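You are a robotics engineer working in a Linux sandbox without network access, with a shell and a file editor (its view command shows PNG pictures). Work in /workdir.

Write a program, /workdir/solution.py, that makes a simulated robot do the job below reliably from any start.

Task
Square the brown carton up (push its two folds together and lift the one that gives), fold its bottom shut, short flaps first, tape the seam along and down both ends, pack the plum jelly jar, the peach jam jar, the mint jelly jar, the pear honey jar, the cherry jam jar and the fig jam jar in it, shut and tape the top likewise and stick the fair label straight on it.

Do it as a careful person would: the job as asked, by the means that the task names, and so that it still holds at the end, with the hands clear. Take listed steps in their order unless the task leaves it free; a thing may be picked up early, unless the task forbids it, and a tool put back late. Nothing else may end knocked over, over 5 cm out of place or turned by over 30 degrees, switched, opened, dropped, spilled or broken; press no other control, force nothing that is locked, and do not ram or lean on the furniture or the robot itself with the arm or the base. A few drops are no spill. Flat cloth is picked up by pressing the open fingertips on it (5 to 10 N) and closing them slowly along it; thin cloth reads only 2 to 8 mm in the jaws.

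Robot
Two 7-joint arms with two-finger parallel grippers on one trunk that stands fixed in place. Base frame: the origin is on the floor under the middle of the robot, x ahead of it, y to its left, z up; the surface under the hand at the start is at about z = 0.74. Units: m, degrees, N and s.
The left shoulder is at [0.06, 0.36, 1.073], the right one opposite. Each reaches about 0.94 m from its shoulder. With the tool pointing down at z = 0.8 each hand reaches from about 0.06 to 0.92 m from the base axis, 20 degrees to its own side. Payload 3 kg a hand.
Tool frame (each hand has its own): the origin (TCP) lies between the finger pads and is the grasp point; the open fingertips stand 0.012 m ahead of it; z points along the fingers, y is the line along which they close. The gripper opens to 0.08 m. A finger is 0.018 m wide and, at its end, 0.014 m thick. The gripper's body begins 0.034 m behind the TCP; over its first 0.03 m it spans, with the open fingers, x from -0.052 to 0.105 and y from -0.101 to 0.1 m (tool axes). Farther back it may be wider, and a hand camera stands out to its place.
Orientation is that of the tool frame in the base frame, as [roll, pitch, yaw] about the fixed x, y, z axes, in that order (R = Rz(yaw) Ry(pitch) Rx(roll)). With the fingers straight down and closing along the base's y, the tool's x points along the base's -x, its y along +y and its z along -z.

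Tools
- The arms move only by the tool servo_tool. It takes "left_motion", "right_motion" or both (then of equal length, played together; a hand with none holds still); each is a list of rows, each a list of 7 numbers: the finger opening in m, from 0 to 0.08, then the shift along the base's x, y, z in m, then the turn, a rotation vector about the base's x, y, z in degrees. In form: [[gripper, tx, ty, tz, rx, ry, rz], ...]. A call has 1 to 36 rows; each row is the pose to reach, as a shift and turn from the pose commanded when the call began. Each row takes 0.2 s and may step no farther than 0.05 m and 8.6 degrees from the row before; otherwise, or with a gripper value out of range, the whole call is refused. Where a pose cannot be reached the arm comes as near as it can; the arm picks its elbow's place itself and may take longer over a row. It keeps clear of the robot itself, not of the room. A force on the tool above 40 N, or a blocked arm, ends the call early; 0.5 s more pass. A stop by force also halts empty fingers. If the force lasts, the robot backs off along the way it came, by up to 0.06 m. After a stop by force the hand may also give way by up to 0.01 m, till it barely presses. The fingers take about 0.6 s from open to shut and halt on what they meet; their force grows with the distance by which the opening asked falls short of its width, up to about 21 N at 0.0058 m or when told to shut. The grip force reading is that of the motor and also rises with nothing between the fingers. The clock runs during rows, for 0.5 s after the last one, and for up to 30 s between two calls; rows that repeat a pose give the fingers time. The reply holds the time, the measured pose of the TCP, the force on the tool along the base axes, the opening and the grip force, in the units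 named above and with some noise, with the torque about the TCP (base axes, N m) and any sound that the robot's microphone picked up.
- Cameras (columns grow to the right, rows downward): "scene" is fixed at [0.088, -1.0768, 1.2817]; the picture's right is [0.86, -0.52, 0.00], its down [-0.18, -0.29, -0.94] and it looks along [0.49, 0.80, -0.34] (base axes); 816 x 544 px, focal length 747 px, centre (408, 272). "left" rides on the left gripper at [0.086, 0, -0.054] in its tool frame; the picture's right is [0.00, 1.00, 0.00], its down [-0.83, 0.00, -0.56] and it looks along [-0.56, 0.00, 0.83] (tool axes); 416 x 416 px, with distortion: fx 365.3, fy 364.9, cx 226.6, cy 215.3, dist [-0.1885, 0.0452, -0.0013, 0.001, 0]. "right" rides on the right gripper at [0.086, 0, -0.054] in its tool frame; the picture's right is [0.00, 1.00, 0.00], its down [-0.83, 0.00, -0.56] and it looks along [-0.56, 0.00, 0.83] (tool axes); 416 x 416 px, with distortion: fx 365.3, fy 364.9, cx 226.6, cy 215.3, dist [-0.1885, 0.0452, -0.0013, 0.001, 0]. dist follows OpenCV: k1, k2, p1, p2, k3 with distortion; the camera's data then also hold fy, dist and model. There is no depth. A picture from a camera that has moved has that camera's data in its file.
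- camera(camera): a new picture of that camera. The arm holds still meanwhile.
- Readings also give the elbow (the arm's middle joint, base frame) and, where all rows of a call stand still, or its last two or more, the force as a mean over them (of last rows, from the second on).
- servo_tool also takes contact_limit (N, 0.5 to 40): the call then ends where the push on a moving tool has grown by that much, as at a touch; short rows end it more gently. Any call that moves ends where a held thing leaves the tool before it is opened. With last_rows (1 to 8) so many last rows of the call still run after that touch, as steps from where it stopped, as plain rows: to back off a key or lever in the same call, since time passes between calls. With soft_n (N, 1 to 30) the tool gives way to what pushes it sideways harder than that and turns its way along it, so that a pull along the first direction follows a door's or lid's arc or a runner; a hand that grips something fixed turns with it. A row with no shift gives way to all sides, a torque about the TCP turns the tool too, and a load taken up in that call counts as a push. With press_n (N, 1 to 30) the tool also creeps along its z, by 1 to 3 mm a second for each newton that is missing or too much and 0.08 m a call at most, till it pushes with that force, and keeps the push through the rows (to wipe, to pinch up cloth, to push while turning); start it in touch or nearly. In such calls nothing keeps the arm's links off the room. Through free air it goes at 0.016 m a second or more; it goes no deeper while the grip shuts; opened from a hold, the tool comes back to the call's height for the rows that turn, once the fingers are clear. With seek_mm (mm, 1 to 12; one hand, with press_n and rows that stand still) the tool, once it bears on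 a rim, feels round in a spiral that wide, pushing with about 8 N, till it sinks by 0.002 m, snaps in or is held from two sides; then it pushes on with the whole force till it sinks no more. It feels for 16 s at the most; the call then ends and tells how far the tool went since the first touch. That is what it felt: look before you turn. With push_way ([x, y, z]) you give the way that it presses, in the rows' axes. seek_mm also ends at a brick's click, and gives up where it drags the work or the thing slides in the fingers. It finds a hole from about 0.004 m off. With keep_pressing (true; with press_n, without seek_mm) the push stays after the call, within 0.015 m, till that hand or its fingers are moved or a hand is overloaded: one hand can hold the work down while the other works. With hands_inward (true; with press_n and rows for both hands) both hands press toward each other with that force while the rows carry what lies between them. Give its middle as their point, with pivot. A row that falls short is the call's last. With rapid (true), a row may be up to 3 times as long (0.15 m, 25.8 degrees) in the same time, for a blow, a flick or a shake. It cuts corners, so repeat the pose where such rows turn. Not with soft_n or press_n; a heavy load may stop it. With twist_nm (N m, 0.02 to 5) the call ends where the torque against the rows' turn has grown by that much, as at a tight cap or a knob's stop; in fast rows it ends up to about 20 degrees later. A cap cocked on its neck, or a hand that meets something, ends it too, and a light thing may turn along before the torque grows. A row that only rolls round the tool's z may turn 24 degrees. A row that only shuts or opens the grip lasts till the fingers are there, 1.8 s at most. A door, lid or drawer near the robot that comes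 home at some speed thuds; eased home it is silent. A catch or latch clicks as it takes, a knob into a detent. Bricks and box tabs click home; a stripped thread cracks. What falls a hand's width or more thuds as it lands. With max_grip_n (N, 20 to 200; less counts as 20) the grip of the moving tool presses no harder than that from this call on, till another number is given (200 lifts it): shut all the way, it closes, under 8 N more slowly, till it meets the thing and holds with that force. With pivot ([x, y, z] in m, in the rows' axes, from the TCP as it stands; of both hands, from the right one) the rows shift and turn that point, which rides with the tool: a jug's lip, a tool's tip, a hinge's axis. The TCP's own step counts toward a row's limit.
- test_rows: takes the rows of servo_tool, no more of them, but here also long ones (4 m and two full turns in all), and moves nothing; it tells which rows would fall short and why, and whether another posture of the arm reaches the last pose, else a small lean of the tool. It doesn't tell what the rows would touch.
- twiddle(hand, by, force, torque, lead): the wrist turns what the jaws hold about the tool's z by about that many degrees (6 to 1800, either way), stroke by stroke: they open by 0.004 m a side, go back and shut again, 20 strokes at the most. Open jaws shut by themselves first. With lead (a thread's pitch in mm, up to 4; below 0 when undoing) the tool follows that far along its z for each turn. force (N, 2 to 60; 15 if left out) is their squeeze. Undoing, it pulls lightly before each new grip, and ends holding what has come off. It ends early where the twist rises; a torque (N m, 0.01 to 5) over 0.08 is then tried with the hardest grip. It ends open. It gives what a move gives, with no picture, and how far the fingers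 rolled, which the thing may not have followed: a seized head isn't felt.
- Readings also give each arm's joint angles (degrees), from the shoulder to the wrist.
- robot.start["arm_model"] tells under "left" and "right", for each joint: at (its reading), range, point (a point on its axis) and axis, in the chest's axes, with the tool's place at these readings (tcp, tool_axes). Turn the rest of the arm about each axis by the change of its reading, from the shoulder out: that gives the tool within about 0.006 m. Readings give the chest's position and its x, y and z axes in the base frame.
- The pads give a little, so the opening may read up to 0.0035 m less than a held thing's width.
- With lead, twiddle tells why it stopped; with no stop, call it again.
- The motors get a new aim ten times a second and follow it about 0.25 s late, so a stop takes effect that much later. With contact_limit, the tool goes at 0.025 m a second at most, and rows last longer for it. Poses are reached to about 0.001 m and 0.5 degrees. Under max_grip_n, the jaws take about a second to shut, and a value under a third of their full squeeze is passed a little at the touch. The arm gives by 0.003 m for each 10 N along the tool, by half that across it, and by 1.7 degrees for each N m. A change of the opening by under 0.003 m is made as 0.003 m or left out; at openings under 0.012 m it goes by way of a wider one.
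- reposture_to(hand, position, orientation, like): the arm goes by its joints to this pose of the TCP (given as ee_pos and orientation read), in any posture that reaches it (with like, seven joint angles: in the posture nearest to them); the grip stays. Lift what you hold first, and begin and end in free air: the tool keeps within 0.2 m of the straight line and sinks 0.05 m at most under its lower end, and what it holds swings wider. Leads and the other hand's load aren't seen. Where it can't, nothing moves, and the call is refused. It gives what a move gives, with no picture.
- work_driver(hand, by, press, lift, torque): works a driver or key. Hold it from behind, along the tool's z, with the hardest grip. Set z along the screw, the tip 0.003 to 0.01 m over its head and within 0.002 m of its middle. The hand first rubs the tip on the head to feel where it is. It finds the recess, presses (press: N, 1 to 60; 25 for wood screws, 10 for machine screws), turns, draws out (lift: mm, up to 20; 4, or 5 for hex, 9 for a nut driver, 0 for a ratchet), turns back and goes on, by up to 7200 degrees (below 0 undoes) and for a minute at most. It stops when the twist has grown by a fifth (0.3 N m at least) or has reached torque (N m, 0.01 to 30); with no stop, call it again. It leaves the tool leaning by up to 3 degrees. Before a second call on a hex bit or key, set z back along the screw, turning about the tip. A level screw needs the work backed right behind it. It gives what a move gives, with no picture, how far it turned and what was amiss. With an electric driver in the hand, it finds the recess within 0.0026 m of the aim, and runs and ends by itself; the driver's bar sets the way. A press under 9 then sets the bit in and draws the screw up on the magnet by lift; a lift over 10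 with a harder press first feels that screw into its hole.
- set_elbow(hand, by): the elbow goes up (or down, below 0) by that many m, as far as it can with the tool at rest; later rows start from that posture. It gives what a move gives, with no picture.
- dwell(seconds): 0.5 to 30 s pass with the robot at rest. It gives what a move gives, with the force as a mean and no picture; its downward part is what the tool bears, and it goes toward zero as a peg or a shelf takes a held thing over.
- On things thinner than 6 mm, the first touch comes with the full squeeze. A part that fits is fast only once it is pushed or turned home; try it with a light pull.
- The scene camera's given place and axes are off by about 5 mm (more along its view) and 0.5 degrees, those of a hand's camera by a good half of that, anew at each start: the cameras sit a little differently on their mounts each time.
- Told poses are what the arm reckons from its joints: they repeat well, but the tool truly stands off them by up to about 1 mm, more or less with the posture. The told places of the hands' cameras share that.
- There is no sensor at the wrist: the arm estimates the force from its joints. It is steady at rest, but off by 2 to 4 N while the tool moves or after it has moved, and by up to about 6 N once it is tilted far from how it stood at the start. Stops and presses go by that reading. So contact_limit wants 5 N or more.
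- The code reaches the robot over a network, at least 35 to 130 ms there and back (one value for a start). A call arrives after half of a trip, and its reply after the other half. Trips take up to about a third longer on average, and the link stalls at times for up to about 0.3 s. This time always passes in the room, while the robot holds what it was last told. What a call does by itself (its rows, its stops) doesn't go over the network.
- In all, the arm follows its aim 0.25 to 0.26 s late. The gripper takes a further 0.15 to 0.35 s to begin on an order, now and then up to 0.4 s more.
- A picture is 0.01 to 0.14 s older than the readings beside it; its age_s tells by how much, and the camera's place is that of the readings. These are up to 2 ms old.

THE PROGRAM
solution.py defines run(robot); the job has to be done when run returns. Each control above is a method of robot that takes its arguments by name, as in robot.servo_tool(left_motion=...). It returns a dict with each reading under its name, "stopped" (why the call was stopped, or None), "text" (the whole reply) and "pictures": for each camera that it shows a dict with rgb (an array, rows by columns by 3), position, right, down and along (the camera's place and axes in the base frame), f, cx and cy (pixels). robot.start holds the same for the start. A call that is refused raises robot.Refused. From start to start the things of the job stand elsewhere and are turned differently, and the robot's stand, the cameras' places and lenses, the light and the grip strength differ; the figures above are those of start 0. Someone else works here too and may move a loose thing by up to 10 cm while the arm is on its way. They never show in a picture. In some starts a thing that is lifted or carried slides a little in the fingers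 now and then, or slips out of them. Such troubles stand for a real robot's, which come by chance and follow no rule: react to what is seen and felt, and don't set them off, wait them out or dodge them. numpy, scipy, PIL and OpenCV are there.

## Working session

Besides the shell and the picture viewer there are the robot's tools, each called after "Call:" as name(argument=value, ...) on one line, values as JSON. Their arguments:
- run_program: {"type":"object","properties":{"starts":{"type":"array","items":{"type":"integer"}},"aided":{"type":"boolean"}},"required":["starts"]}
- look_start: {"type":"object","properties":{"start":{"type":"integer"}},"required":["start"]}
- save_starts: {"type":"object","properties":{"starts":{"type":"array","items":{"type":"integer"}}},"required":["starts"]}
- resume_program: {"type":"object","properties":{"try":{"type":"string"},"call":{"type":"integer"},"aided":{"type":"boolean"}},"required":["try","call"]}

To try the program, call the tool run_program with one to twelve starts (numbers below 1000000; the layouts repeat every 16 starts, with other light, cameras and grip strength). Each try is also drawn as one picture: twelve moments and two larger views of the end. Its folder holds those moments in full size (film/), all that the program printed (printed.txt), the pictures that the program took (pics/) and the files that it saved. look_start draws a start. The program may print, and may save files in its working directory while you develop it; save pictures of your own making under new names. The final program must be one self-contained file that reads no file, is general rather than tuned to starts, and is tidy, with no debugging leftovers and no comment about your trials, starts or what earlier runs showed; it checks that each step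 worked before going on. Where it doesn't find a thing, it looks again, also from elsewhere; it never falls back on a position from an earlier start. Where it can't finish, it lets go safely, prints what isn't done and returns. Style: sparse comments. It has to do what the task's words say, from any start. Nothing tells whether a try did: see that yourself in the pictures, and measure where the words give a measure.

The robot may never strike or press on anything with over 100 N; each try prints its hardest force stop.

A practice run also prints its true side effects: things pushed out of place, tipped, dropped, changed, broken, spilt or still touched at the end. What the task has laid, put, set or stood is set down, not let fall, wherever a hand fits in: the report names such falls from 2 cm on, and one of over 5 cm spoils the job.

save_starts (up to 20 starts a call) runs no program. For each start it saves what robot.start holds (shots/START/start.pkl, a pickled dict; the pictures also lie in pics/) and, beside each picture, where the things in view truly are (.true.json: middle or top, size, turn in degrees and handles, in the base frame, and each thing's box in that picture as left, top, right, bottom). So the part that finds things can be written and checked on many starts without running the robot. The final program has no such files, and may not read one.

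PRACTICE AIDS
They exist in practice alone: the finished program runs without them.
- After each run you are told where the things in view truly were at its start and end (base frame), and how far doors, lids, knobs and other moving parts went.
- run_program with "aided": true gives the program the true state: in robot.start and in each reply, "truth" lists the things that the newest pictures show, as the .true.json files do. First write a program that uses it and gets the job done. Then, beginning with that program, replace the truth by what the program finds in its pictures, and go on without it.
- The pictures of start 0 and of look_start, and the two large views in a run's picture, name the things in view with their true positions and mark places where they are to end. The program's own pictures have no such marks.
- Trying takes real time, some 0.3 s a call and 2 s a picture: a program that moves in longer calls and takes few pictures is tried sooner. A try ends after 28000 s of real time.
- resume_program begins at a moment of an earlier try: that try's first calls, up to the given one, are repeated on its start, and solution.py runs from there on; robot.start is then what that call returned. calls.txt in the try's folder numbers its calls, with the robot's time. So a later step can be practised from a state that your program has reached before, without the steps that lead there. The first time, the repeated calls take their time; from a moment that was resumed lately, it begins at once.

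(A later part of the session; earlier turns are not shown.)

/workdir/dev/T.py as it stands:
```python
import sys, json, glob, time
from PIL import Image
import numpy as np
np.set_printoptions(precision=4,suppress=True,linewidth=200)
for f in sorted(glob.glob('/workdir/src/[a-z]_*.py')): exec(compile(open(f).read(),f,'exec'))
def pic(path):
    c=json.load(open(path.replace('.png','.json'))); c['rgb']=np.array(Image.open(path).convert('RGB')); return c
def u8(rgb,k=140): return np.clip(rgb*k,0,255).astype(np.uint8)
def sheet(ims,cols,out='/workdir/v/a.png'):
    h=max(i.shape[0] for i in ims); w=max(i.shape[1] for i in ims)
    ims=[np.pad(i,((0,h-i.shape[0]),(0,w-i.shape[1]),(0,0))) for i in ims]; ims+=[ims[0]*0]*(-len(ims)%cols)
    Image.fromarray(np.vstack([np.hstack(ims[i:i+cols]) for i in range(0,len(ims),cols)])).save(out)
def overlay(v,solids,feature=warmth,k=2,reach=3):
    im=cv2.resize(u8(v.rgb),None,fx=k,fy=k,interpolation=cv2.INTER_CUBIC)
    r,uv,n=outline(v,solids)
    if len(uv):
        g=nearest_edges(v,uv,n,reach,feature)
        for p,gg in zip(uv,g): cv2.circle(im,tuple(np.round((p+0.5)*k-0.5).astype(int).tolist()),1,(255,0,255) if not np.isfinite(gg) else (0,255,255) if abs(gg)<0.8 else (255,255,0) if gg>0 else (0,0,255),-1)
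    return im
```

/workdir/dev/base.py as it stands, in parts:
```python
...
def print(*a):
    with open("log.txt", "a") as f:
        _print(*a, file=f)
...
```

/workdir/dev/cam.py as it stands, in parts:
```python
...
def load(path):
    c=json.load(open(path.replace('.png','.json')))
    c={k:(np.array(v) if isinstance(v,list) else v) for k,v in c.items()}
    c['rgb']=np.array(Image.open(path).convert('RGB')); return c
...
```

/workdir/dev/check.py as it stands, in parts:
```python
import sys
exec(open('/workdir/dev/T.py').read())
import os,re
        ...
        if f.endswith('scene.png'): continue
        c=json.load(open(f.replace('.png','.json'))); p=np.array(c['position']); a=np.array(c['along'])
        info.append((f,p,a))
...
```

Call:
run_program(starts=[202,208,209,210,211,212,213,214,215,216], aided=false)

```text
start 202: the program ran to its end; ended at 856 s after 455 calls; force stops 0; side effects: none; picture: runs/094_start202/film.png
truly, at the start (base frame, m): brown carton middle [0.75, -0.028, 0.742], turned -90.0 degrees; plum jelly jar middle [0.68, 0.143, 0.772], turned -65.0 degrees; brown carton inside top [0.71, -0.028, 0.816], turned -90.0 degrees; peach jam jar middle [0.766, 0.143, 0.772], turned -52.0 degrees; mint jelly jar middle [0.852, 0.143, 0.772], turned -74.0 degrees; pear honey jar middle [0.68, -0.343, 0.772], turned -120.0 degrees; cherry jam jar middle [0.766, -0.343, 0.772], turned -102.0 degrees; fig jam jar middle [0.852, -0.343, 0.772], turned -115.0 degrees; fair label middle [0.778, 0.27, 0.815], turned -90.0 degrees; label feeder middle [0.811, 0.27, 0.777], turned -90.0 degrees; brown carton right bottom flap middle [0.671, -0.205, 0.744], turned to -0.0 degrees (shut 90.0, open 0.0); brown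 carton back bottom flap middle [0.667, -0.173, 0.751], turned to 0.0 degrees (shut 90.0, open 0.0); brown carton left bottom flap middle [0.671, 0.005, 0.748], turned to 0.0 degrees (shut 90.0, open 0.0); brown carton front bottom flap middle [0.667, -0.028, 0.742], turned to 0.0 degrees (shut 90.0, open 0.0); brown carton left wall middle [0.75, 0.005, 0.748], turned to 2.0 degrees (shut 90.0, open 0.0); brown carton back wall middle [0.75, -0.173, 0.751], turned to 178.0 degrees (shut 90.0, open 0.0)
truly, at the end (base frame, m): brown carton middle [0.663, -0.17, 0.787], turned 171.0 degrees; fair label middle [0.667, -0.129, 0.835], turned -99.0 degrees; red tape gun middle [0.769, -0.475, 0.769], turned 0.0 degrees; label feeder middle [0.811, 0.27, 0.777], turned -90.0 degrees; brown carton front top flap middle [0.669, -0.134, 0.833], turned to 90.2 degrees (shut 90.0, open 0.0)
truly, parts that move: brown carton right bottom flap turns from 90 (shut) to 0 (open) degrees: -0 at the start, -0 to 155.6 on the way, 89.8 at the end; brown carton back bottom flap turns from 90 (shut) to 0 (open) degrees: 0 at the start, -6 to 90.4 on the way, 90 at the end; brown carton left bottom flap turns from 90 (shut) to 0 (open) degrees: 0 at the start, 0 to 154.1 on the way, 89.7 at the end; brown carton front bottom flap turns from 90 (shut) to 0 (open) degrees: 0 at the start, -2 to 90.4 on the way, 90 at the end; brown carton left wall turns from 90 (shut) to 0 (open) degrees: 2 at the start, 2 to 91.9 on the way, 87.3 at the end; brown carton back wall turns from 90 (shut) to 0 (open) degrees: 178 at the start, 45 to 178 on the way, 92.7 at the end; brown carton left top flap turns from 90 (shut) to 0 (open) degrees: 0 at the start, -103.8 to 96.4 on the way, 89.9 at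 the end; brown carton front top flap turns from 90 (shut) to 0 (open) degrees: 0 at the start, -112.4 to 90.3 on the way, 90.2 at the end

start 208: the program ran to its end; ended at 873 s after 454 calls; force stops 0; side effects: none; picture: runs/094_start208/film.png
truly, at the start (base frame, m): brown carton middle [0.719, 0.002, 0.742], turned -93.0 degrees; plum jelly jar middle [0.672, 0.185, 0.772], turned -42.0 degrees; brown carton inside top [0.679, 0.004, 0.816], turned -93.0 degrees; peach jam jar middle [0.769, 0.168, 0.772], turned -33.0 degrees; mint jelly jar middle [0.875, 0.124, 0.772], turned -79.0 degrees; pear honey jar middle [0.666, -0.368, 0.772], turned -82.0 degrees; cherry jam jar middle [0.765, -0.308, 0.772], turned -82.0 degrees; fig jam jar middle [0.758, -0.384, 0.772], turned -98.0 degrees; fair label middle [0.89, 0.277, 0.815], turned -66.0 degrees; brown carton back bottom flap middle [0.63, -0.139, 0.751], turned to 0.0 degrees (shut 90.0, open 0.0); brown carton right bottom flap middle [0.632, -0.172, 0.744], turned to -0.0 degrees (shut 90.0, open 0.0); brown carton left bottom flap middle [0.642, 0.038, 0.748], turned to 0.0 degrees (shut 90.0, open 0.0); brown carton front bottom flap middle [0.636, 0.006, 0.742], turned to 0.0 degrees (shut 90.0, open 0.0); brown carton back wall middle [0.712, -0.143, 0.751], turned to 178.0 degrees (shut 90.0, open 0.0); brown carton right wall middle [0.71, -0.176, 0.744], turned to 2.0 degrees (shut 90.0, open 0.0); brown carton left wall middle [0.72, 0.035, 0.748], turned to 2.0 degrees (shut 90.0, open 0.0)
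truly, at the end (base frame, m): brown carton middle [0.665, -0.171, 0.787], turned 172.0 degrees; fair label middle [0.669, -0.13, 0.835], turned -98.0 degrees; red tape gun middle [0.731, -0.516, 0.769], turned -7.0 degrees; brown carton front top flap middle [0.671, -0.134, 0.833], turned to 90.2 degrees (shut 90.0, open 0.0)
truly, parts that move: brown carton back bottom flap turns from 90 (shut) to 0 (open) degrees: 0 at the start, -6.2 to 90.4 on the way, 90 at the end; brown carton right bottom flap turns from 90 (shut) to 0 (open) degrees: -0 at the start, -0 to 154 on the way, 89.7 at the end; brown carton left bottom flap turns from 90 (shut) to 0 (open) degrees: 0 at the start, 0 to 155.2 on the way, 89.7 at the end; brown carton front bottom flap turns from 90 (shut) to 0 (open) degrees: 0 at the start, -1.5 to 90.4 on the way, 90 at the end; brown carton back wall turns from 90 (shut) to 0 (open) degrees: 178 at the start, 45 to 178 on the way, 92.6 at the end; brown carton right wall turns from 90 (shut) to 0 (open) degrees: 2 at the start, 2 to 135 on the way, 87.4 at the end; brown carton left wall turns from 90 (shut) to 0 (open) degrees: 2 at the start, 2 to 91.8 on the way, 87.4 at the end; brown carton right top flap turns from 90 (shut) to 0 (open) degrees: -0 at the start, -111.1 to 95.9 on the way, 89.9 at the end

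start 209: the program ran to its end; ended at 952 s after 525 calls; force stops 0; side effects: none; picture: runs/094_start209/film.png
truly, at the start (base frame, m): brown carton middle [0.713, -0.048, 0.742], turned -100.0 degrees; plum jelly jar middle [0.63, 0.162, 0.772], turned -56.0 degrees; brown carton inside top [0.674, -0.041, 0.816], turned -100.0 degrees; peach jam jar middle [0.731, 0.165, 0.772], turned -32.0 degrees; mint jelly jar middle [0.911, 0.106, 0.772], turned -48.0 degrees; pear honey jar middle [0.666, -0.329, 0.772], turned -147.0 degrees; cherry jam jar middle [0.75, -0.342, 0.772], turned -90.0 degrees; fig jam jar middle [0.853, -0.341, 0.772], turned -105.0 degrees; fair label middle [0.645, 0.315, 0.815], turned -107.0 degrees; brown carton back bottom flap middle [0.606, -0.176, 0.751], turned to 0.0 degrees (shut 90.0, open 0.0); brown carton right bottom flap middle [0.605, -0.209, 0.744], turned to -0.0 degrees (shut 90.0, open 0.0); label feeder middle [0.677, 0.305, 0.777], turned -107.0 degrees; brown carton back wall middle [0.688, -0.19, 0.751], turned to 178.0 degrees (shut 90.0, open 0.0); brown carton right wall middle [0.682, -0.223, 0.744], turned to 2.0 degrees (shut 90.0, open 0.0); brown carton front bottom flap middle [0.631, -0.034, 0.742], turned to 0.0 degrees (shut 90.0, open 0.0); brown carton left bottom flap middle [0.641, -0.002, 0.748], turned to 0.0 degrees (shut 90.0, open 0.0)
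truly, at the end (base frame, m): brown carton middle [0.664, -0.17, 0.787], turned 171.0 degrees; fair label middle [0.667, -0.129, 0.835], turned -98.0 degrees; label feeder middle [0.677, 0.306, 0.777], turned -107.0 degrees; brown carton front top flap middle [0.67, -0.134, 0.833], turned to 90.2 degrees (shut 90.0, open 0.0); red tape gun middle [0.832, -0.5, 0.769], turned -15.0 degrees
truly, parts that move: brown carton back bottom flap turns from 90 (shut) to 0 (open) degrees: 0 at the start, -6.7 to 90.4 on the way, 90 at the end; brown carton right bottom flap turns from 90 (shut) to 0 (open) degrees: -0 at the start, -0 to 155 on the way, 89.7 at the end; brown carton back wall turns from 90 (shut) to 0 (open) degrees: 178 at the start, 45 to 178 on the way, 92.7 at the end; brown carton right wall turns from 90 (shut) to 0 (open) degrees: 2 at the start, 2 to 135 on the way, 87.3 at the end; brown carton front bottom flap turns from 90 (shut) to 0 (open) degrees: 0 at the start, -1.5 to 90.3 on the way, 90 at the end; brown carton left bottom flap turns from 90 (shut) to 0 (open) degrees: 0 at the start, 0 to 155.1 on the way, 89.7 at the end; brown carton back top flap turns from 90 (shut) to 0 (open) degrees: 0 at the start, -116 to 90.3 on the way, 90.2 at the end; brown carton right top flap turns from 90 (shut) to 0 (open) degrees: -0 at the start, -111.5 to 97.2 on the way, 89.9 at the end
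Trouble in making room round the carton: stopped in row 3 (left hand): the held thing left the tool; the commanded pose is now the measured one
Trouble in making room round the carton: something is in the way
Trouble in making room round the carton: something is in the way
Trouble in making room round the carton: the fingers missed a jar

start 210: the program ran to its end; ended at 843 s after 451 calls; force stops 0; side effects: none; picture: runs/094_start210/film.png
truly, at the start (base frame, m): brown carton middle [0.685, -0.031, 0.742], turned -81.0 degrees; plum jelly jar middle [0.648, 0.153, 0.772], turned -34.0 degrees; brown carton inside top [0.646, -0.037, 0.816], turned -81.0 degrees; peach jam jar middle [0.764, 0.15, 0.772], turned -50.0 degrees; mint jelly jar middle [0.853, 0.153, 0.772], turned -96.0 degrees; pear honey jar middle [0.644, -0.349, 0.772], turned -134.0 degrees; cherry jam jar middle [0.747, -0.308, 0.772], turned -104.0 degrees; fig jam jar middle [0.859, -0.342, 0.772], turned -105.0 degrees; fair label middle [0.7, 0.273, 0.815], turned -69.0 degrees; label feeder middle [0.731, 0.285, 0.777], turned -69.0 degrees; brown carton back bottom flap middle [0.626, -0.187, 0.751], turned to 0.0 degrees (shut 90.0, open 0.0); brown carton right bottom flap middle [0.635, -0.218, 0.744], turned to -0.0 degrees (shut 90.0, open 0.0); brown carton back wall middle [0.708, -0.174, 0.751], turned to 178.0 degrees (shut 90.0, open 0.0); brown carton right wall middle [0.713, -0.206, 0.744], turned to 2.0 degrees (shut 90.0, open 0.0); brown carton left bottom flap middle [0.603, -0.011, 0.748], turned to 0.0 degrees (shut 90.0, open 0.0); brown carton left wall middle [0.68, 0.001, 0.748], turned to 2.0 degrees (shut 90.0, open 0.0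)
truly, at the end (base frame, m): brown carton middle [0.672, -0.175, 0.787], turned 172.0 degrees; fair label middle [0.674, -0.135, 0.835], turned -98.0 degrees; label feeder middle [0.731, 0.285, 0.777], turned -69.0 degrees; brown carton front top flap middle [0.677, -0.138, 0.833], turned to 90.2 degrees (shut 90.0, open 0.0); red tape gun middle [0.816, -0.486, 0.769], turned 4.0 degrees
truly, parts that move: brown carton back bottom flap turns from 90 (shut) to 0 (open) degrees: 0 at the start, -5.6 to 90.4 on the way, 90 at the end; brown carton right bottom flap turns from 90 (shut) to 0 (open) degrees: -0 at the start, -0 to 155.9 on the way, 89.7 at the end; brown carton back wall turns from 90 (shut) to 0 (open) degrees: 178 at the start, 45 to 178 on the way, 92.6 at the end; brown carton right wall turns from 90 (shut) to 0 (open) degrees: 2 at the start, 2 to 135 on the way, 87.4 at the end; brown carton left bottom flap turns from 90 (shut) to 0 (open) degrees: 0 at the start, 0 to 154.5 on the way, 89.7 at the end; brown carton left wall turns from 90 (shut) to 0 (open) degrees: 2 at the start, 2 to 91.9 on the way, 87.4 at the end; brown carton front bottom flap turns from 90 (shut) to 0 (open) degrees: 0 at the start, -1.5 to 90.3 on the way, 90 at the end; brown carton left top flap turns from 90 (shut) to 0 (open) degrees: 0 at the start, -106.1 to 98.1 on the way, 89.9 at the end

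start 211: the program ran to its end; ended at 1542 s after 820 calls; force stops 0; side effects: none; picture: runs/094_start211/film.png
truly, at the start (base frame, m): brown carton middle [0.739, -0.021, 0.742], turned -103.0 degrees; plum jelly jar middle [0.649, 0.18, 0.772], turned -40.0 degrees; brown carton inside top [0.701, -0.012, 0.816], turned -103.0 degrees; peach jam jar middle [0.764, 0.143, 0.772], turned -53.0 degrees; mint jelly jar middle [0.873, 0.166, 0.772], turned -63.0 degrees; pear honey jar middle [0.631, -0.362, 0.772], turned -118.0 degrees; cherry jam jar middle [0.754, -0.315, 0.772], turned -97.0 degrees; fig jam jar middle [0.876, -0.304, 0.772], turned -99.0 degrees; fair label middle [0.773, 0.3, 0.815], turned -62.0 degrees; brown carton right bottom flap middle [0.622, -0.176, 0.744], turned to -0.0 degrees (shut 90.0, open 0.0); brown carton back bottom flap middle [0.626, -0.143, 0.751], turned to 0.0 degrees (shut 90.0, open 0.0); brown carton right wall middle [0.699, -0.194, 0.744], turned to 2.0 degrees (shut 90.0, open 0.0); label feeder middle [0.802, 0.315, 0.777], turned -62.0 degrees; brown carton back wall middle [0.706, -0.162, 0.751], turned to 178.0 degrees (shut 90.0, open 0.0); brown carton left bottom flap middle [0.67, 0.028, 0.748], turned to 0.0 degrees (shut 90.0, open 0.0); brown carton front bottom flap middle [0.659, -0.002, 0.742], turned to 0.0 degrees (shut 90.0, open 0.0)
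truly, at the end (base frame, m): brown carton middle [0.678, -0.173, 0.787], turned 170.0 degrees; fair label middle [0.773, 0.3, 0.815], turned -62.0 degrees; label feeder middle [0.802, 0.315, 0.777], turned -62.0 degrees; brown carton front top flap middle [0.684, -0.137, 0.833], turned to 90.2 degrees (shut 90.0, open 0.0); red tape gun middle [0.828, -0.508, 0.769], turned -11.0 degrees
truly, parts that move: brown carton right bottom flap turns from 90 (shut) to 0 (open) degrees: -0 at the start, -0 to 153.6 on the way, 89.7 at the end; brown carton back bottom flap turns from 90 (shut) to 0 (open) degrees: 0 at the start, -5.5 to 90.4 on the way, 90 at the end; brown carton right wall turns from 90 (shut) to 0 (open) degrees: 2 at the start, 2 to 135 on the way, 87.4 at the end; brown carton back wall turns from 90 (shut) to 0 (open) degrees: 178 at the start, 45 to 178 on the way, 92.6 at the end; brown carton left bottom flap turns from 90 (shut) to 0 (open) degrees: 0 at the start, 0 to 154.2 on the way, 89.7 at the end; brown carton front bottom flap turns from 90 (shut) to 0 (open) degrees: 0 at the start, -1.5 to 90.4 on the way, 90.1 at the end; brown carton right top flap turns from 90 (shut) to 0 (open) degrees: -0 at the start, -104.8 to 95.6 on the way, 90 at the end; brown carton back top flap turns from 90 (shut) to 0 (open) degrees: 0 at the start, -112.5 to 90.4 on the way, 90.3 at the end
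Trouble in taping the top: the tape doesn't cover the seam and both ends
Trouble in taping the top: the tape doesn't take on the far end
Trouble in taping the top: the tape doesn't cover the seam and both ends
Trouble in taping the top: the tape doesn't take on the far end
Trouble in taping the top: the tape doesn't cover the seam and both ends
Not done: taping the top, sticking the label on

start 212: the program ran to its end; ended at 957 s after 546 calls; force stops 0; side effects: fair gun on the floor; picture: runs/094_start212/film.png
truly, at the start (base frame, m): brown carton middle [0.756, -0.048, 0.742], turned -83.0 degrees; plum jelly jar middle [0.643, 0.13, 0.772], turned -72.0 degrees; brown carton inside top [0.717, -0.053, 0.816], turned -83.0 degrees; peach jam jar middle [0.735, 0.136, 0.772], turned -49.0 degrees; mint jelly jar middle [0.846, 0.131, 0.772], turned -64.0 degrees; pear honey jar middle [0.632, -0.333, 0.772], turned -85.0 degrees; cherry jam jar middle [0.734, -0.339, 0.772], turned -129.0 degrees; fig jam jar middle [0.84, -0.372, 0.772], turned -98.0 degrees; fair label middle [0.774, 0.278, 0.815], turned -71.0 degrees; brown carton back bottom flap middle [0.692, -0.202, 0.751], turned to 0.0 degrees (shut 90.0, open 0.0); brown carton right bottom flap middle [0.7, -0.234, 0.744], turned to -0.0 degrees (shut 90.0, open 0.0); brown carton front bottom flap middle [0.674, -0.058, 0.742], turned to 0.0 degrees (shut 90.0, open 0.0); brown carton left bottom flap middle [0.674, -0.025, 0.748], turned to 0.0 degrees (shut 90.0, open 0.0); brown carton back wall middle [0.774, -0.191, 0.751], turned to 178.0 degrees (shut 90.0, open 0.0); label feeder middle [0.805, 0.289, 0.777], turned -71.0 degrees; brown carton left wall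 middle [0.752, -0.015, 0.748], turned to 2.0 degrees (shut 90.0, open 0.0)
truly, at the end (base frame, m): brown carton middle [0.672, -0.175, 0.787], turned 172.0 degrees; plum jelly jar middle [0.673, -0.138, 0.776], turned -154.0 degrees; fig jam jar middle [0.729, -0.137, 0.78], turned -61.0 degrees; fair label middle [0.774, 0.278, 0.815], turned -71.0 degrees; label feeder middle [0.805, 0.289, 0.777], turned -71.0 degrees; brown carton front top flap middle [0.676, -0.149, 0.86], turned to 43.8 degrees (shut 90.0, open 0.0)
truly, parts that move: brown carton back bottom flap turns from 90 (shut) to 0 (open) degrees: 0 at the start, -6.1 to 90.4 on the way, 90 at the end; brown carton right bottom flap turns from 90 (shut) to 0 (open) degrees: -0 at the start, -0 to 154.4 on the way, 89.7 at the end; brown carton front bottom flap turns from 90 (shut) to 0 (open) degrees: 0 at the start, -1.7 to 90.4 on the way, 90.1 at the end; brown carton left bottom flap turns from 90 (shut) to 0 (open) degrees: 0 at the start, 0 to 155 on the way, 89.9 at the end; brown carton back wall turns from 90 (shut) to 0 (open) degrees: 178 at the start, 45.1 to 178 on the way, 92.6 at the end; brown carton left wall turns from 90 (shut) to 0 (open) degrees: 2 at the start, 2 to 91.5 on the way, 87.3 at the end; brown carton left top flap turns from 90 (shut) to 0 (open) degrees: 0 at the start, -108 to 96.7 on the way, 88.5 at the end; brown carton front top flap turns from 90 (shut) to 0 (open) degrees: 0 at the start, -113.9 to 90.3 on the way, 43.8 at the end
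Trouble in making room round the carton: a jar isn't where it was
Trouble in taping the top: stopped in row 1 (right hand): the held thing left the tool; the commanded pose is now the measured one
Trouble in taping the top: the tape gun isn't in sight
Trouble in taping the top: the tape gun isn't in sight
Trouble in taping the top: the tape gun isn't in sight
Trouble in taping the top: the tape gun isn't in sight
Not done: taping the top, sticking the label on

start 213: the program ran to its end; ended at 854 s after 452 calls; force stops 0; side effects: none; picture: runs/094_start213/film.png
truly, at the start (base frame, m): brown carton middle [0.68, -0.084, 0.742], turned -64.0 degrees; plum jelly jar middle [0.613, 0.165, 0.772], turned -62.0 degrees; brown carton inside top [0.645, -0.101, 0.816], turned -64.0 degrees; peach jam jar middle [0.698, 0.151, 0.772], turned -18.0 degrees; mint jelly jar middle [0.903, 0.121, 0.772], turned -97.0 degrees; pear honey jar middle [0.609, -0.306, 0.772], turned -130.0 degrees; cherry jam jar middle [0.739, -0.365, 0.772], turned -91.0 degrees; fig jam jar middle [0.857, -0.365, 0.772], turned -139.0 degrees; fair label middle [0.878, 0.289, 0.815], turned -111.0 degrees; brown carton back bottom flap middle [0.669, -0.25, 0.751], turned to 0.0 degrees (shut 90.0, open 0.0); brown carton right bottom flap middle [0.686, -0.278, 0.744], turned to -0.0 degrees (shut 90.0, open 0.0); brown carton back wall middle [0.743, -0.214, 0.751], turned to 178.0 degrees (shut 90.0, open 0.0); brown carton front bottom flap middle [0.606, -0.119, 0.742], turned to 0.0 degrees (shut 90.0, open 0.0); brown carton left bottom flap middle [0.595, -0.088, 0.748], turned to 0.0 degrees (shut 90.0, open 0.0); brown carton left wall middle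 [0.666, -0.054, 0.748], turned to 2.0 degrees (shut 90.0, open 0.0); brown carton back top flap middle [0.817, -0.178, 0.751], turned to 0.0 degrees (shut 90.0, open 0.0)
truly, at the end (base frame, m): brown carton middle [0.67, -0.173, 0.787], turned 171.0 degrees; fair label middle [0.673, -0.134, 0.835], turned -99.0 degrees; brown carton front top flap middle [0.676, -0.137, 0.833], turned to 90.2 degrees (shut 90.0, open 0.0); red tape gun middle [0.837, -0.492, 0.769], turned -2.0 degrees
truly, parts that move: brown carton back bottom flap turns from 90 (shut) to 0 (open) degrees: 0 at the start, -6.2 to 90.4 on the way, 90 at the end; brown carton right bottom flap turns from 90 (shut) to 0 (open) degrees: -0 at the start, -0 to 154.4 on the way, 89.7 at the end; brown carton back wall turns from 90 (shut) to 0 (open) degrees: 178 at the start, 45 to 178 on the way, 92.7 at the end; brown carton front bottom flap turns from 90 (shut) to 0 (open) degrees: 0 at the start, -1.4 to 90.4 on the way, 90 at the end; brown carton left bottom flap turns from 90 (shut) to 0 (open) degrees: 0 at the start, 0 to 154.3 on the way, 89.7 at the end; brown carton left wall turns from 90 (shut) to 0 (open) degrees: 2 at the start, 2 to 91.9 on the way, 87.3 at the end; brown carton back top flap turns from 90 (shut) to 0 (open) degrees: 0 at the start, -113.6 to 90.3 on the way, 90.2 at the end; brown carton left top flap turns from 90 (shut) to 0 (open) degrees: 0 at the start, -105.8 to 96.6 on the way, 89.9 at the end

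start 214: the program ran to its end; ended at 968 s after 506 calls; force stops 0; side effects: none; picture: runs/094_start214/film.png
truly, at the start (base frame, m): brown carton middle [0.735, -0.014, 0.742], turned -110.0 degrees; plum jelly jar middle [0.658, 0.165, 0.772], turned -35.0 degrees; brown carton inside top [0.698, -0.001, 0.816], turned -110.0 degrees; peach jam jar middle [0.758, 0.156, 0.772], turned -46.0 degrees; mint jelly jar middle [0.859, 0.127, 0.772], turned -89.0 degrees; pear honey jar middle [0.667, -0.365, 0.772], turned -140.0 degrees; cherry jam jar middle [0.748, -0.32, 0.772], turned -87.0 degrees; fig jam jar middle [0.861, -0.343, 0.772], turned -101.0 degrees; fair label middle [0.795, 0.29, 0.815], turned -72.0 degrees; brown carton right bottom flap middle [0.6, -0.154, 0.744], turned to -0.0 degrees (shut 90.0, open 0.0); brown carton back bottom flap middle [0.608, -0.122, 0.751], turned to 0.0 degrees (shut 90.0, open 0.0); brown carton left bottom flap middle [0.673, 0.043, 0.748], turned to 0.0 degrees (shut 90.0, open 0.0); brown carton right wall middle [0.674, -0.181, 0.744], turned to 2.0 degrees (shut 90.0, open 0.0); brown carton back wall middle [0.685, -0.15, 0.751], turned to 178.0 degrees (shut 90.0, open 0.0); label feeder middle [0.827, 0.3, 0.777], turned -72.0 degrees; brown carton front bottom flap middle [0.658, 0.014, 0.742], turned to 0.0 degrees (shut 90.0, open 0.0)
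truly, at the end (base frame, m): brown carton middle [0.664, -0.175, 0.787], turned 172.0 degrees; fair label middle [0.664, -0.136, 0.835], turned -99.0 degrees; label feeder middle [0.827, 0.3, 0.777], turned -72.0 degrees; brown carton front top flap middle [0.67, -0.138, 0.833], turned to 90.2 degrees (shut 90.0, open 0.0); red tape gun middle [0.825, -0.512, 0.769], turned -3.0 degrees
truly, parts that move: brown carton right bottom flap turns from 90 (shut) to 0 (open) degrees: -0 at the start, -0 to 154.7 on the way, 89.7 at the end; brown carton back bottom flap turns from 90 (shut) to 0 (open) degrees: 0 at the start, -4.8 to 90.4 on the way, 90 at the end; brown carton left bottom flap turns from 90 (shut) to 0 (open) degrees: 0 at the start, 0 to 153.5 on the way, 89.7 at the end; brown carton right wall turns from 90 (shut) to 0 (open) degrees: 2 at the start, 2 to 135 on the way, 87.4 at the end; brown carton back wall turns from 90 (shut) to 0 (open) degrees: 178 at the start, 45 to 178 on the way, 92.6 at the end; brown carton front bottom flap turns from 90 (shut) to 0 (open) degrees: 0 at the start, -1.7 to 90.4 on the way, 90 at the end; brown carton back top flap turns from 90 (shut) to 0 (open) degrees: 0 at the start, -116.4 to 90.3 on the way, 90.2 at the end; brown carton left wall turns from 90 (shut) to 0 (open) degrees: 2 at the start, 2 to 92 on the way, 87.4 at the end
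Trouble in packing the jars: a jar isn't where it was

start 215: the program ran to its end; ended at 1037 s after 565 calls; force stops 0; side effects: none; picture: runs/094_start215/film.png
truly, at the start (base frame, m): plum jelly jar middle [0.649, 0.133, 0.772], turned -65.0 degrees; brown carton inside top [0.686, -0.035, 0.816], turned -90.0 degrees; peach jam jar middle [0.741, 0.134, 0.772], turned -45.0 degrees; mint jelly jar middle [0.841, 0.15, 0.772], turned -67.0 degrees; pear honey jar middle [0.606, -0.353, 0.772], turned -117.0 degrees; cherry jam jar middle [0.748, -0.326, 0.772], turned -94.0 degrees; fig jam jar middle [0.886, -0.322, 0.772], turned -131.0 degrees; fair label middle [0.809, 0.292, 0.815], turned -66.0 degrees; brown carton back bottom flap middle [0.643, -0.18, 0.751], turned to 0.0 degrees (shut 90.0, open 0.0); brown carton right bottom flap middle [0.647, -0.212, 0.744], turned to -0.0 degrees (shut 90.0, open 0.0); brown carton right wall middle [0.726, -0.213, 0.744], turned to 2.0 degrees (shut 90.0, open 0.0); brown carton back wall middle [0.726, -0.18, 0.751], turned to 178.0 degrees (shut 90.0, open 0.0); brown carton front bottom flap middle [0.643, -0.035, 0.742], turned to 0.0 degrees (shut 90.0, open 0.0); brown carton left bottom flap middle [0.647, -0.002, 0.748], turned to 0.0 degrees (shut 90.0, open 0.0); brown carton back top flap middle [0.808, -0.18, 0.751], turned to 0.0 degrees (shut 90.0, open 0.0); brown carton left wall middle [0.726, -0.002, 0.748], turned to 2.0 degrees (shut 90.0, open 0.0)
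truly, at the end (base frame, m): brown carton middle [0.668, -0.176, 0.787], turned 172.0 degrees; fair label middle [0.67, -0.136, 0.835], turned -98.0 degrees; label feeder middle [0.839, 0.305, 0.777], turned -66.0 degrees; brown carton front top flap middle [0.673, -0.139, 0.833], turned to 90.2 degrees (shut 90.0, open 0.0); red tape gun middle [0.842, -0.503, 0.769], turned 17.0 degrees
truly, parts that move: brown carton back bottom flap turns from 90 (shut) to 0 (open) degrees: 0 at the start, -6.9 to 90.4 on the way, 90 at the end; brown carton right bottom flap turns from 90 (shut) to 0 (open) degrees: -0 at the start, -0 to 153.6 on the way, 89.7 at the end; brown carton right wall turns from 90 (shut) to 0 (open) degrees: 2 at the start, 2 to 135 on the way, 87.5 at the end; brown carton back wall turns from 90 (shut) to 0 (open) degrees: 178 at the start, 45 to 178 on the way, 92.5 at the end; brown carton front bottom flap turns from 90 (shut) to 0 (open) degrees: 0 at the start, -1.5 to 90.4 on the way, 90 at the end; brown carton left bottom flap turns from 90 (shut) to 0 (open) degrees: 0 at the start, 0 to 156.8 on the way, 89.7 at the end; brown carton back top flap turns from 90 (shut) to 0 (open) degrees: 0 at the start, -115.1 to 90.3 on the way, 90.2 at the end; brown carton left wall turns from 90 (shut) to 0 (open) degrees: 2 at the start, 2 to 91.9 on the way, 87.5 at the end
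Trouble in making room round the carton: the fingers missed a jar
Trouble in making room round the carton: left hand out of reach, approached as far as the arm can: row 8 (row 8: joint 6 at its end (1 is at the shoulder); short by 0.005 m and 0.0 degrees)
Trouble in making room round the carton: stopped in row 3 (right hand): the held thing left the tool; the commanded pose is now the measured one
Trouble in packing the jars: stopped in row 4 (left hand): the held thing left the tool; the commanded pose is now the measured one

start 216: the program ran to its end; ended at 930 s after 515 calls; force stops 0; side effects: none; picture: runs/094_start216/film.png
truly, at the start (base frame, m): brown carton middle [0.712, -0.067, 0.742], turned -79.0 degrees; plum jelly jar middle [0.632, 0.163, 0.772], turned -55.0 degrees; brown carton inside top [0.673, -0.075, 0.816], turned -79.0 degrees; peach jam jar middle [0.744, 0.148, 0.772], turned -56.0 degrees; mint jelly jar middle [0.852, 0.136, 0.772], turned -85.0 degrees; pear honey jar middle [0.655, -0.356, 0.772], turned -138.0 degrees; cherry jam jar middle [0.755, -0.353, 0.772], turned -88.0 degrees; fig jam jar middle [0.898, -0.348, 0.772], turned -107.0 degrees; fair label middle [0.762, 0.269, 0.815], turned -70.0 degrees; label feeder middle [0.793, 0.28, 0.777], turned -70.0 degrees; brown carton back bottom flap middle [0.658, -0.225, 0.751], turned to 0.0 degrees (shut 90.0, open 0.0); brown carton right bottom flap middle [0.668, -0.256, 0.744], turned to -0.0 degrees (shut 90.0, open 0.0); brown carton left bottom flap middle [0.628, -0.05, 0.748], turned to 0.0 degrees (shut 90.0, open 0.0); brown carton left wall middle [0.705, -0.035, 0.748], turned to 2.0 degrees (shut 90.0, open 0.0); brown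 carton left top flap middle [0.783, -0.02, 0.748], turned to 0.0 degrees (shut 90.0, open 0.0); brown carton front bottom flap middle [0.631, -0.083, 0.742], turned to 0.0 degrees (shut 90.0, open 0.0)
truly, at the end (base frame, m): brown carton middle [0.668, -0.173, 0.787], turned 171.0 degrees; fair label middle [0.672, -0.132, 0.835], turned -99.0 degrees; label feeder middle [0.793, 0.28, 0.777], turned -70.0 degrees; red tape gun middle [0.751, -0.523, 0.769], turned -16.0 degrees; brown carton front top flap middle [0.674, -0.136, 0.833], turned to 90.2 degrees (shut 90.0, open 0.0)
truly, parts that move: brown carton back bottom flap turns from 90 (shut) to 0 (open) degrees: 0 at the start, -5.7 to 90.4 on the way, 90 at the end; brown carton right bottom flap turns from 90 (shut) to 0 (open) degrees: -0 at the start, -0 to 155.7 on the way, 89.7 at the end; brown carton left bottom flap turns from 90 (shut) to 0 (open) degrees: 0 at the start, 0 to 156.1 on the way, 89.7 at the end; brown carton left wall turns from 90 (shut) to 0 (open) degrees: 2 at the start, 2 to 91.9 on the way, 87.3 at the end; brown carton left top flap turns from 90 (shut) to 0 (open) degrees: 0 at the start, -104.3 to 96.9 on the way, 89.9 at the end; brown carton front bottom flap turns from 90 (shut) to 0 (open) degrees: 0 at the start, -2 to 90.3 on the way, 90 at the end; brown carton back wall turns from 90 (shut) to 0 (open) degrees: 178 at the start, 45 to 178 on the way, 92.7 at the end; brown carton front top flap turns from 90 (shut) to 0 (open) degrees: 0 at the start, -115.3 to 90.3 on the way, 90.2 at the end
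Trouble in making room round the carton: stopped in row 3 (right hand): the held thing left the tool; the commanded pose is now the measured one
Trouble in packing the jars: stopped in row 4 (right hand): the held thing left the tool; the commanded pose is now the measured one
```

```bash
cd /workdir
python - <<'E'
exec(open('/workdir/dev/T.py').read())
import os
for s in (211,212):
    fs=sorted(glob.glob(f'runs/094_start{s}/pics/*.png'),key=lambda f:int(os.path.basename(f).split('_')[0]))
    for f in fs[78:]:
        c=json.load(open(f.replace('.png','.json'))); print(s,os.path.basename(f),np.round(c['position'],3).tolist(),end=' | ')
    print()
E
sed -n 365,420p runs/094_start212/calls.txt | tr '\n' ';'
```

```text
211 398_right.png [0.535, -0.323, 1.205] | 211 401_left.png [0.535, 0.118, 1.207] | 211 402_right.png [0.535, -0.324, 1.205] | 211 417_left.png [0.535, 0.118, 1.206] | 211 418_right.png [0.535, -0.325, 1.204] | 211 420_left.png [0.524, 0.121, 1.206] | 211 421_right.png [0.524, -0.321, 1.205] | 211 430_right.png [0.696, -0.502, 0.988] | 211 461_left.png [0.524, 0.121, 1.206] | 211 462_right.png [0.524, -0.321, 1.205] | 211 464_left.png [0.482, -0.027, 0.977] | 211 467_right.png [0.864, -0.187, 0.976] | 211 476_right.png [0.697, -0.502, 0.988] | 211 509_left.png [0.523, 0.121, 1.206] | 211 510_right.png [0.524, -0.32, 1.204] | 211 512_left.png [0.484, -0.029, 0.978] | 211 515_right.png [0.865, -0.187, 0.976] | 211 526_left.png [0.524, 0.121, 1.206] | 211 527_right.png [0.525, -0.321, 1.205] | 211 529_left.png [0.483, -0.028, 0.976] | 211 532_right.png [0.866, -0.188, 0.976] | 211 542_right.png [0.699, -0.501, 0.989] | 211 573_left.png [0.525, 0.119, 1.206] | 211 574_right.png [0.527, -0.321, 1.206] | 211 576_left.png [0.484, -0.03, 0.977] | 211 579_right.png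 [0.868, -0.187, 0.976] | 211 588_right.png [0.702, -0.503, 0.989] | 211 619_left.png [0.525, 0.119, 1.205] | 211 620_right.png [0.527, -0.321, 1.206] | 211 622_left.png [0.485, -0.03, 0.977] | 211 625_right.png [0.869, -0.185, 0.976] | 211 635_right.png [0.702, -0.503, 0.989] | 211 666_left.png [0.526, 0.12, 1.206] | 211 667_right.png [0.528, -0.32, 1.206] | 211 669_left.png [0.486, -0.03, 0.977] | 211 672_right.png [0.87, -0.186, 0.975] | 211 683_left.png [0.526, 0.121, 1.206] | 211 684_right.png [0.528, -0.321, 1.206] | 211 686_left.png [0.485, -0.029, 0.976] | 211 689_right.png [0.87, -0.187, 0.978] | 211 698_right.png [0.702, -0.502, 0.99] | 211 730_left.png [0.528, 0.12, 1.206] | 211 731_right.png [0.529, -0.322, 1.205] | 211 733_left.png [0.486, -0.029, 0.976] | 211 736_right.png [0.87, -0.187, 0.978] | 211 745_right.png [0.703, -0.501, 0.989] | 211 776_left.png [0.528, 0.12, 1.206] | 211 777_right.png [0.529, -0.321, 1.205] | 211 779_left.png [0.486, -0.029, 0.977] | 211 782_right.png [0.871, -0.187, 0.976] | 211 791_right.png [0.704, -0.502, 0.989] | 211 822_left.png [0.528, 0.12, 1.207] | 211 823_right.png [0.53, -0.321, 1.205] | 211 825_left.png [0.487, -0.03, 0.977] | 211 828_right.png [0.872, -0.186, 0.977] | 211 837_right.png [0.704, -0.502, 0.989] | 211 868_left.png [0.529, 0.12, 1.207] | 211 869_right.png [0.531, -0.32, 1.205] | 211 871_left.png [0.489, -0.032, 0.977] | 211 874_right.png [0.874, -0.185, 0.977] | 
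212 370_left.png [0.516, 0.52, 0.92] | 212 382_right.png [0.661, -0.719, 0.92] | 212 394_right.png [0.584, -0.72, 0.92] | 212 406_right.png [0.509, -0.72, 0.92] | 212 417_left.png [0.522, 0.12, 1.205] | 212 418_right.png [0.523, -0.321, 1.205] | 212 422_left.png [0.522, 0.121, 1.206] | 212 423_right.png [0.523, -0.321, 1.205] | 212 438_left.png [0.524, 0.12, 1.205] | 212 439_right.png [0.524, -0.321, 1.204] | 212 441_left.png [0.523, 0.12, 1.206] | 212 442_right.png [0.524, -0.321, 1.204] | 212 450_right.png [0.636, -0.512, 0.988] | 212 466_left.png [0.523, 0.121, 1.205] | 212 467_right.png [0.524, -0.321, 1.205] | 212 475_right.png [0.636, -0.514, 0.989] | 212 477_right.png [0.515, -0.35, 1.213] | 212 489_right.png [0.514, -0.349, 1.213] | 212 491_right.png [0.514, -0.549, 1.213] | 212 493_right.png [0.514, -0.168, 1.213] | 212 495_right.png [0.614, -0.399, 1.154] | 212 497_right.png [0.534, -0.649, 1.154] | 212 499_right.png [0.434, -0.449, 1.153] | 212 509_left.png [0.524, 0.119, 1.206] | 212 510_right.png [0.523, -0.321, 1.205] | 212 519_right.png [0.602, -0.622, 0.988] | 212 521_right.png [0.513, -0.349, 1.214] | 212 523_right.png [0.513, -0.551, 1.215] | 212 525_right.png [0.513, -0.171, 1.214] | 212 527_right.png [0.613, -0.399, 1.154] | 212 529_right.png [0.533, -0.649, 1.154] | 212 531_right.png [0.434, -0.451, 1.154] | 212 541_left.png [0.523, 0.12, 1.206] | 212 542_right.png [0.523, -0.321, 1.205] | 212 551_right.png [0.602, -0.622, 0.989] | 212 553_right.png [0.514, -0.35, 1.215] | 212 555_right.png [0.514, -0.55, 1.214] | 212 557_right.png [0.514, -0.169, 1.214] | 212 559_right.png [0.613, -0.399, 1.155] | 212 561_right.png [0.534, -0.649, 1.155] | 212 563_right.png [0.435, -0.45, 1.154] | 212 573_left.png [0.523, 0.122, 1.205] | 212 574_right.png [0.523, -0.32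, 1.205] | 212 583_right.png [0.601, -0.622, 0.988] | 212 585_right.png [0.513, -0.35, 1.215] | 212 587_right.png [0.514, -0.549, 1.215] | 212 589_right.png [0.513, -0.169, 1.214] | 212 591_right.png [0.613, -0.4, 1.155] | 212 593_right.png [0.533, -0.65, 1.154] | 212 595_right.png [0.433, -0.451, 1.155] | 
365 665.7 s servo_tool;366 667.9 s servo_tool;367 667.9 s camera;368 668.0 s camera;369 670.5 s servo_tool;370 673.3 s servo_tool;371 673.4 s camera;372 673.5 s camera;373 676.3 s servo_tool;374 678.1 s servo_tool;375 681.9 s servo_tool;376 685.1 s servo_tool;377 687.3 s servo_tool;378 691.9 s servo_tool;379 694.1 s servo_tool;380 696.3 s servo_tool;381 697.7 s servo_tool;382 701.7 s servo_tool;383 709.3 s dwell;384 711.5 s servo_tool;385 714.2 s servo_tool;386 714.3 s camera;387 714.4 s camera;388 716.6 s servo_tool;389 716.7 s camera;390 716.8 s camera;391 719.6 s servo_tool;392 720.8 s servo_tool;393 722.1 s servo_tool;394 723.9 s servo_tool;395 725.1 s servo_tool;396 726.9 s servo_tool;397 728.6 s servo_tool;398 728.7 s camera;399 730.2 s servo_tool;400 732.6 s servo_tool;401 733.6 s servo_tool;402 735.4 s servo_tool;403 736.4 s servo_tool;404 737.5 s dwell;405 739.1 s servo_tool;406 740.3 s servo_tool;407 741.4 s dwell;408 743.4 s servo_tool;409 745.0 s servo_tool;410 746.9 s reposture_to;411 748.6 s reposture_to;412 750.7 s servo_tool;413 750.8 s camera;414 750.9 s camera;415 753.7 s servo_tool;416 754.9 s servo_tool;417 756.3 s servo_tool;418 757.5 s servo_tool;419 758.7 s servo_tool;420 760.5 s servo_tool;
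```

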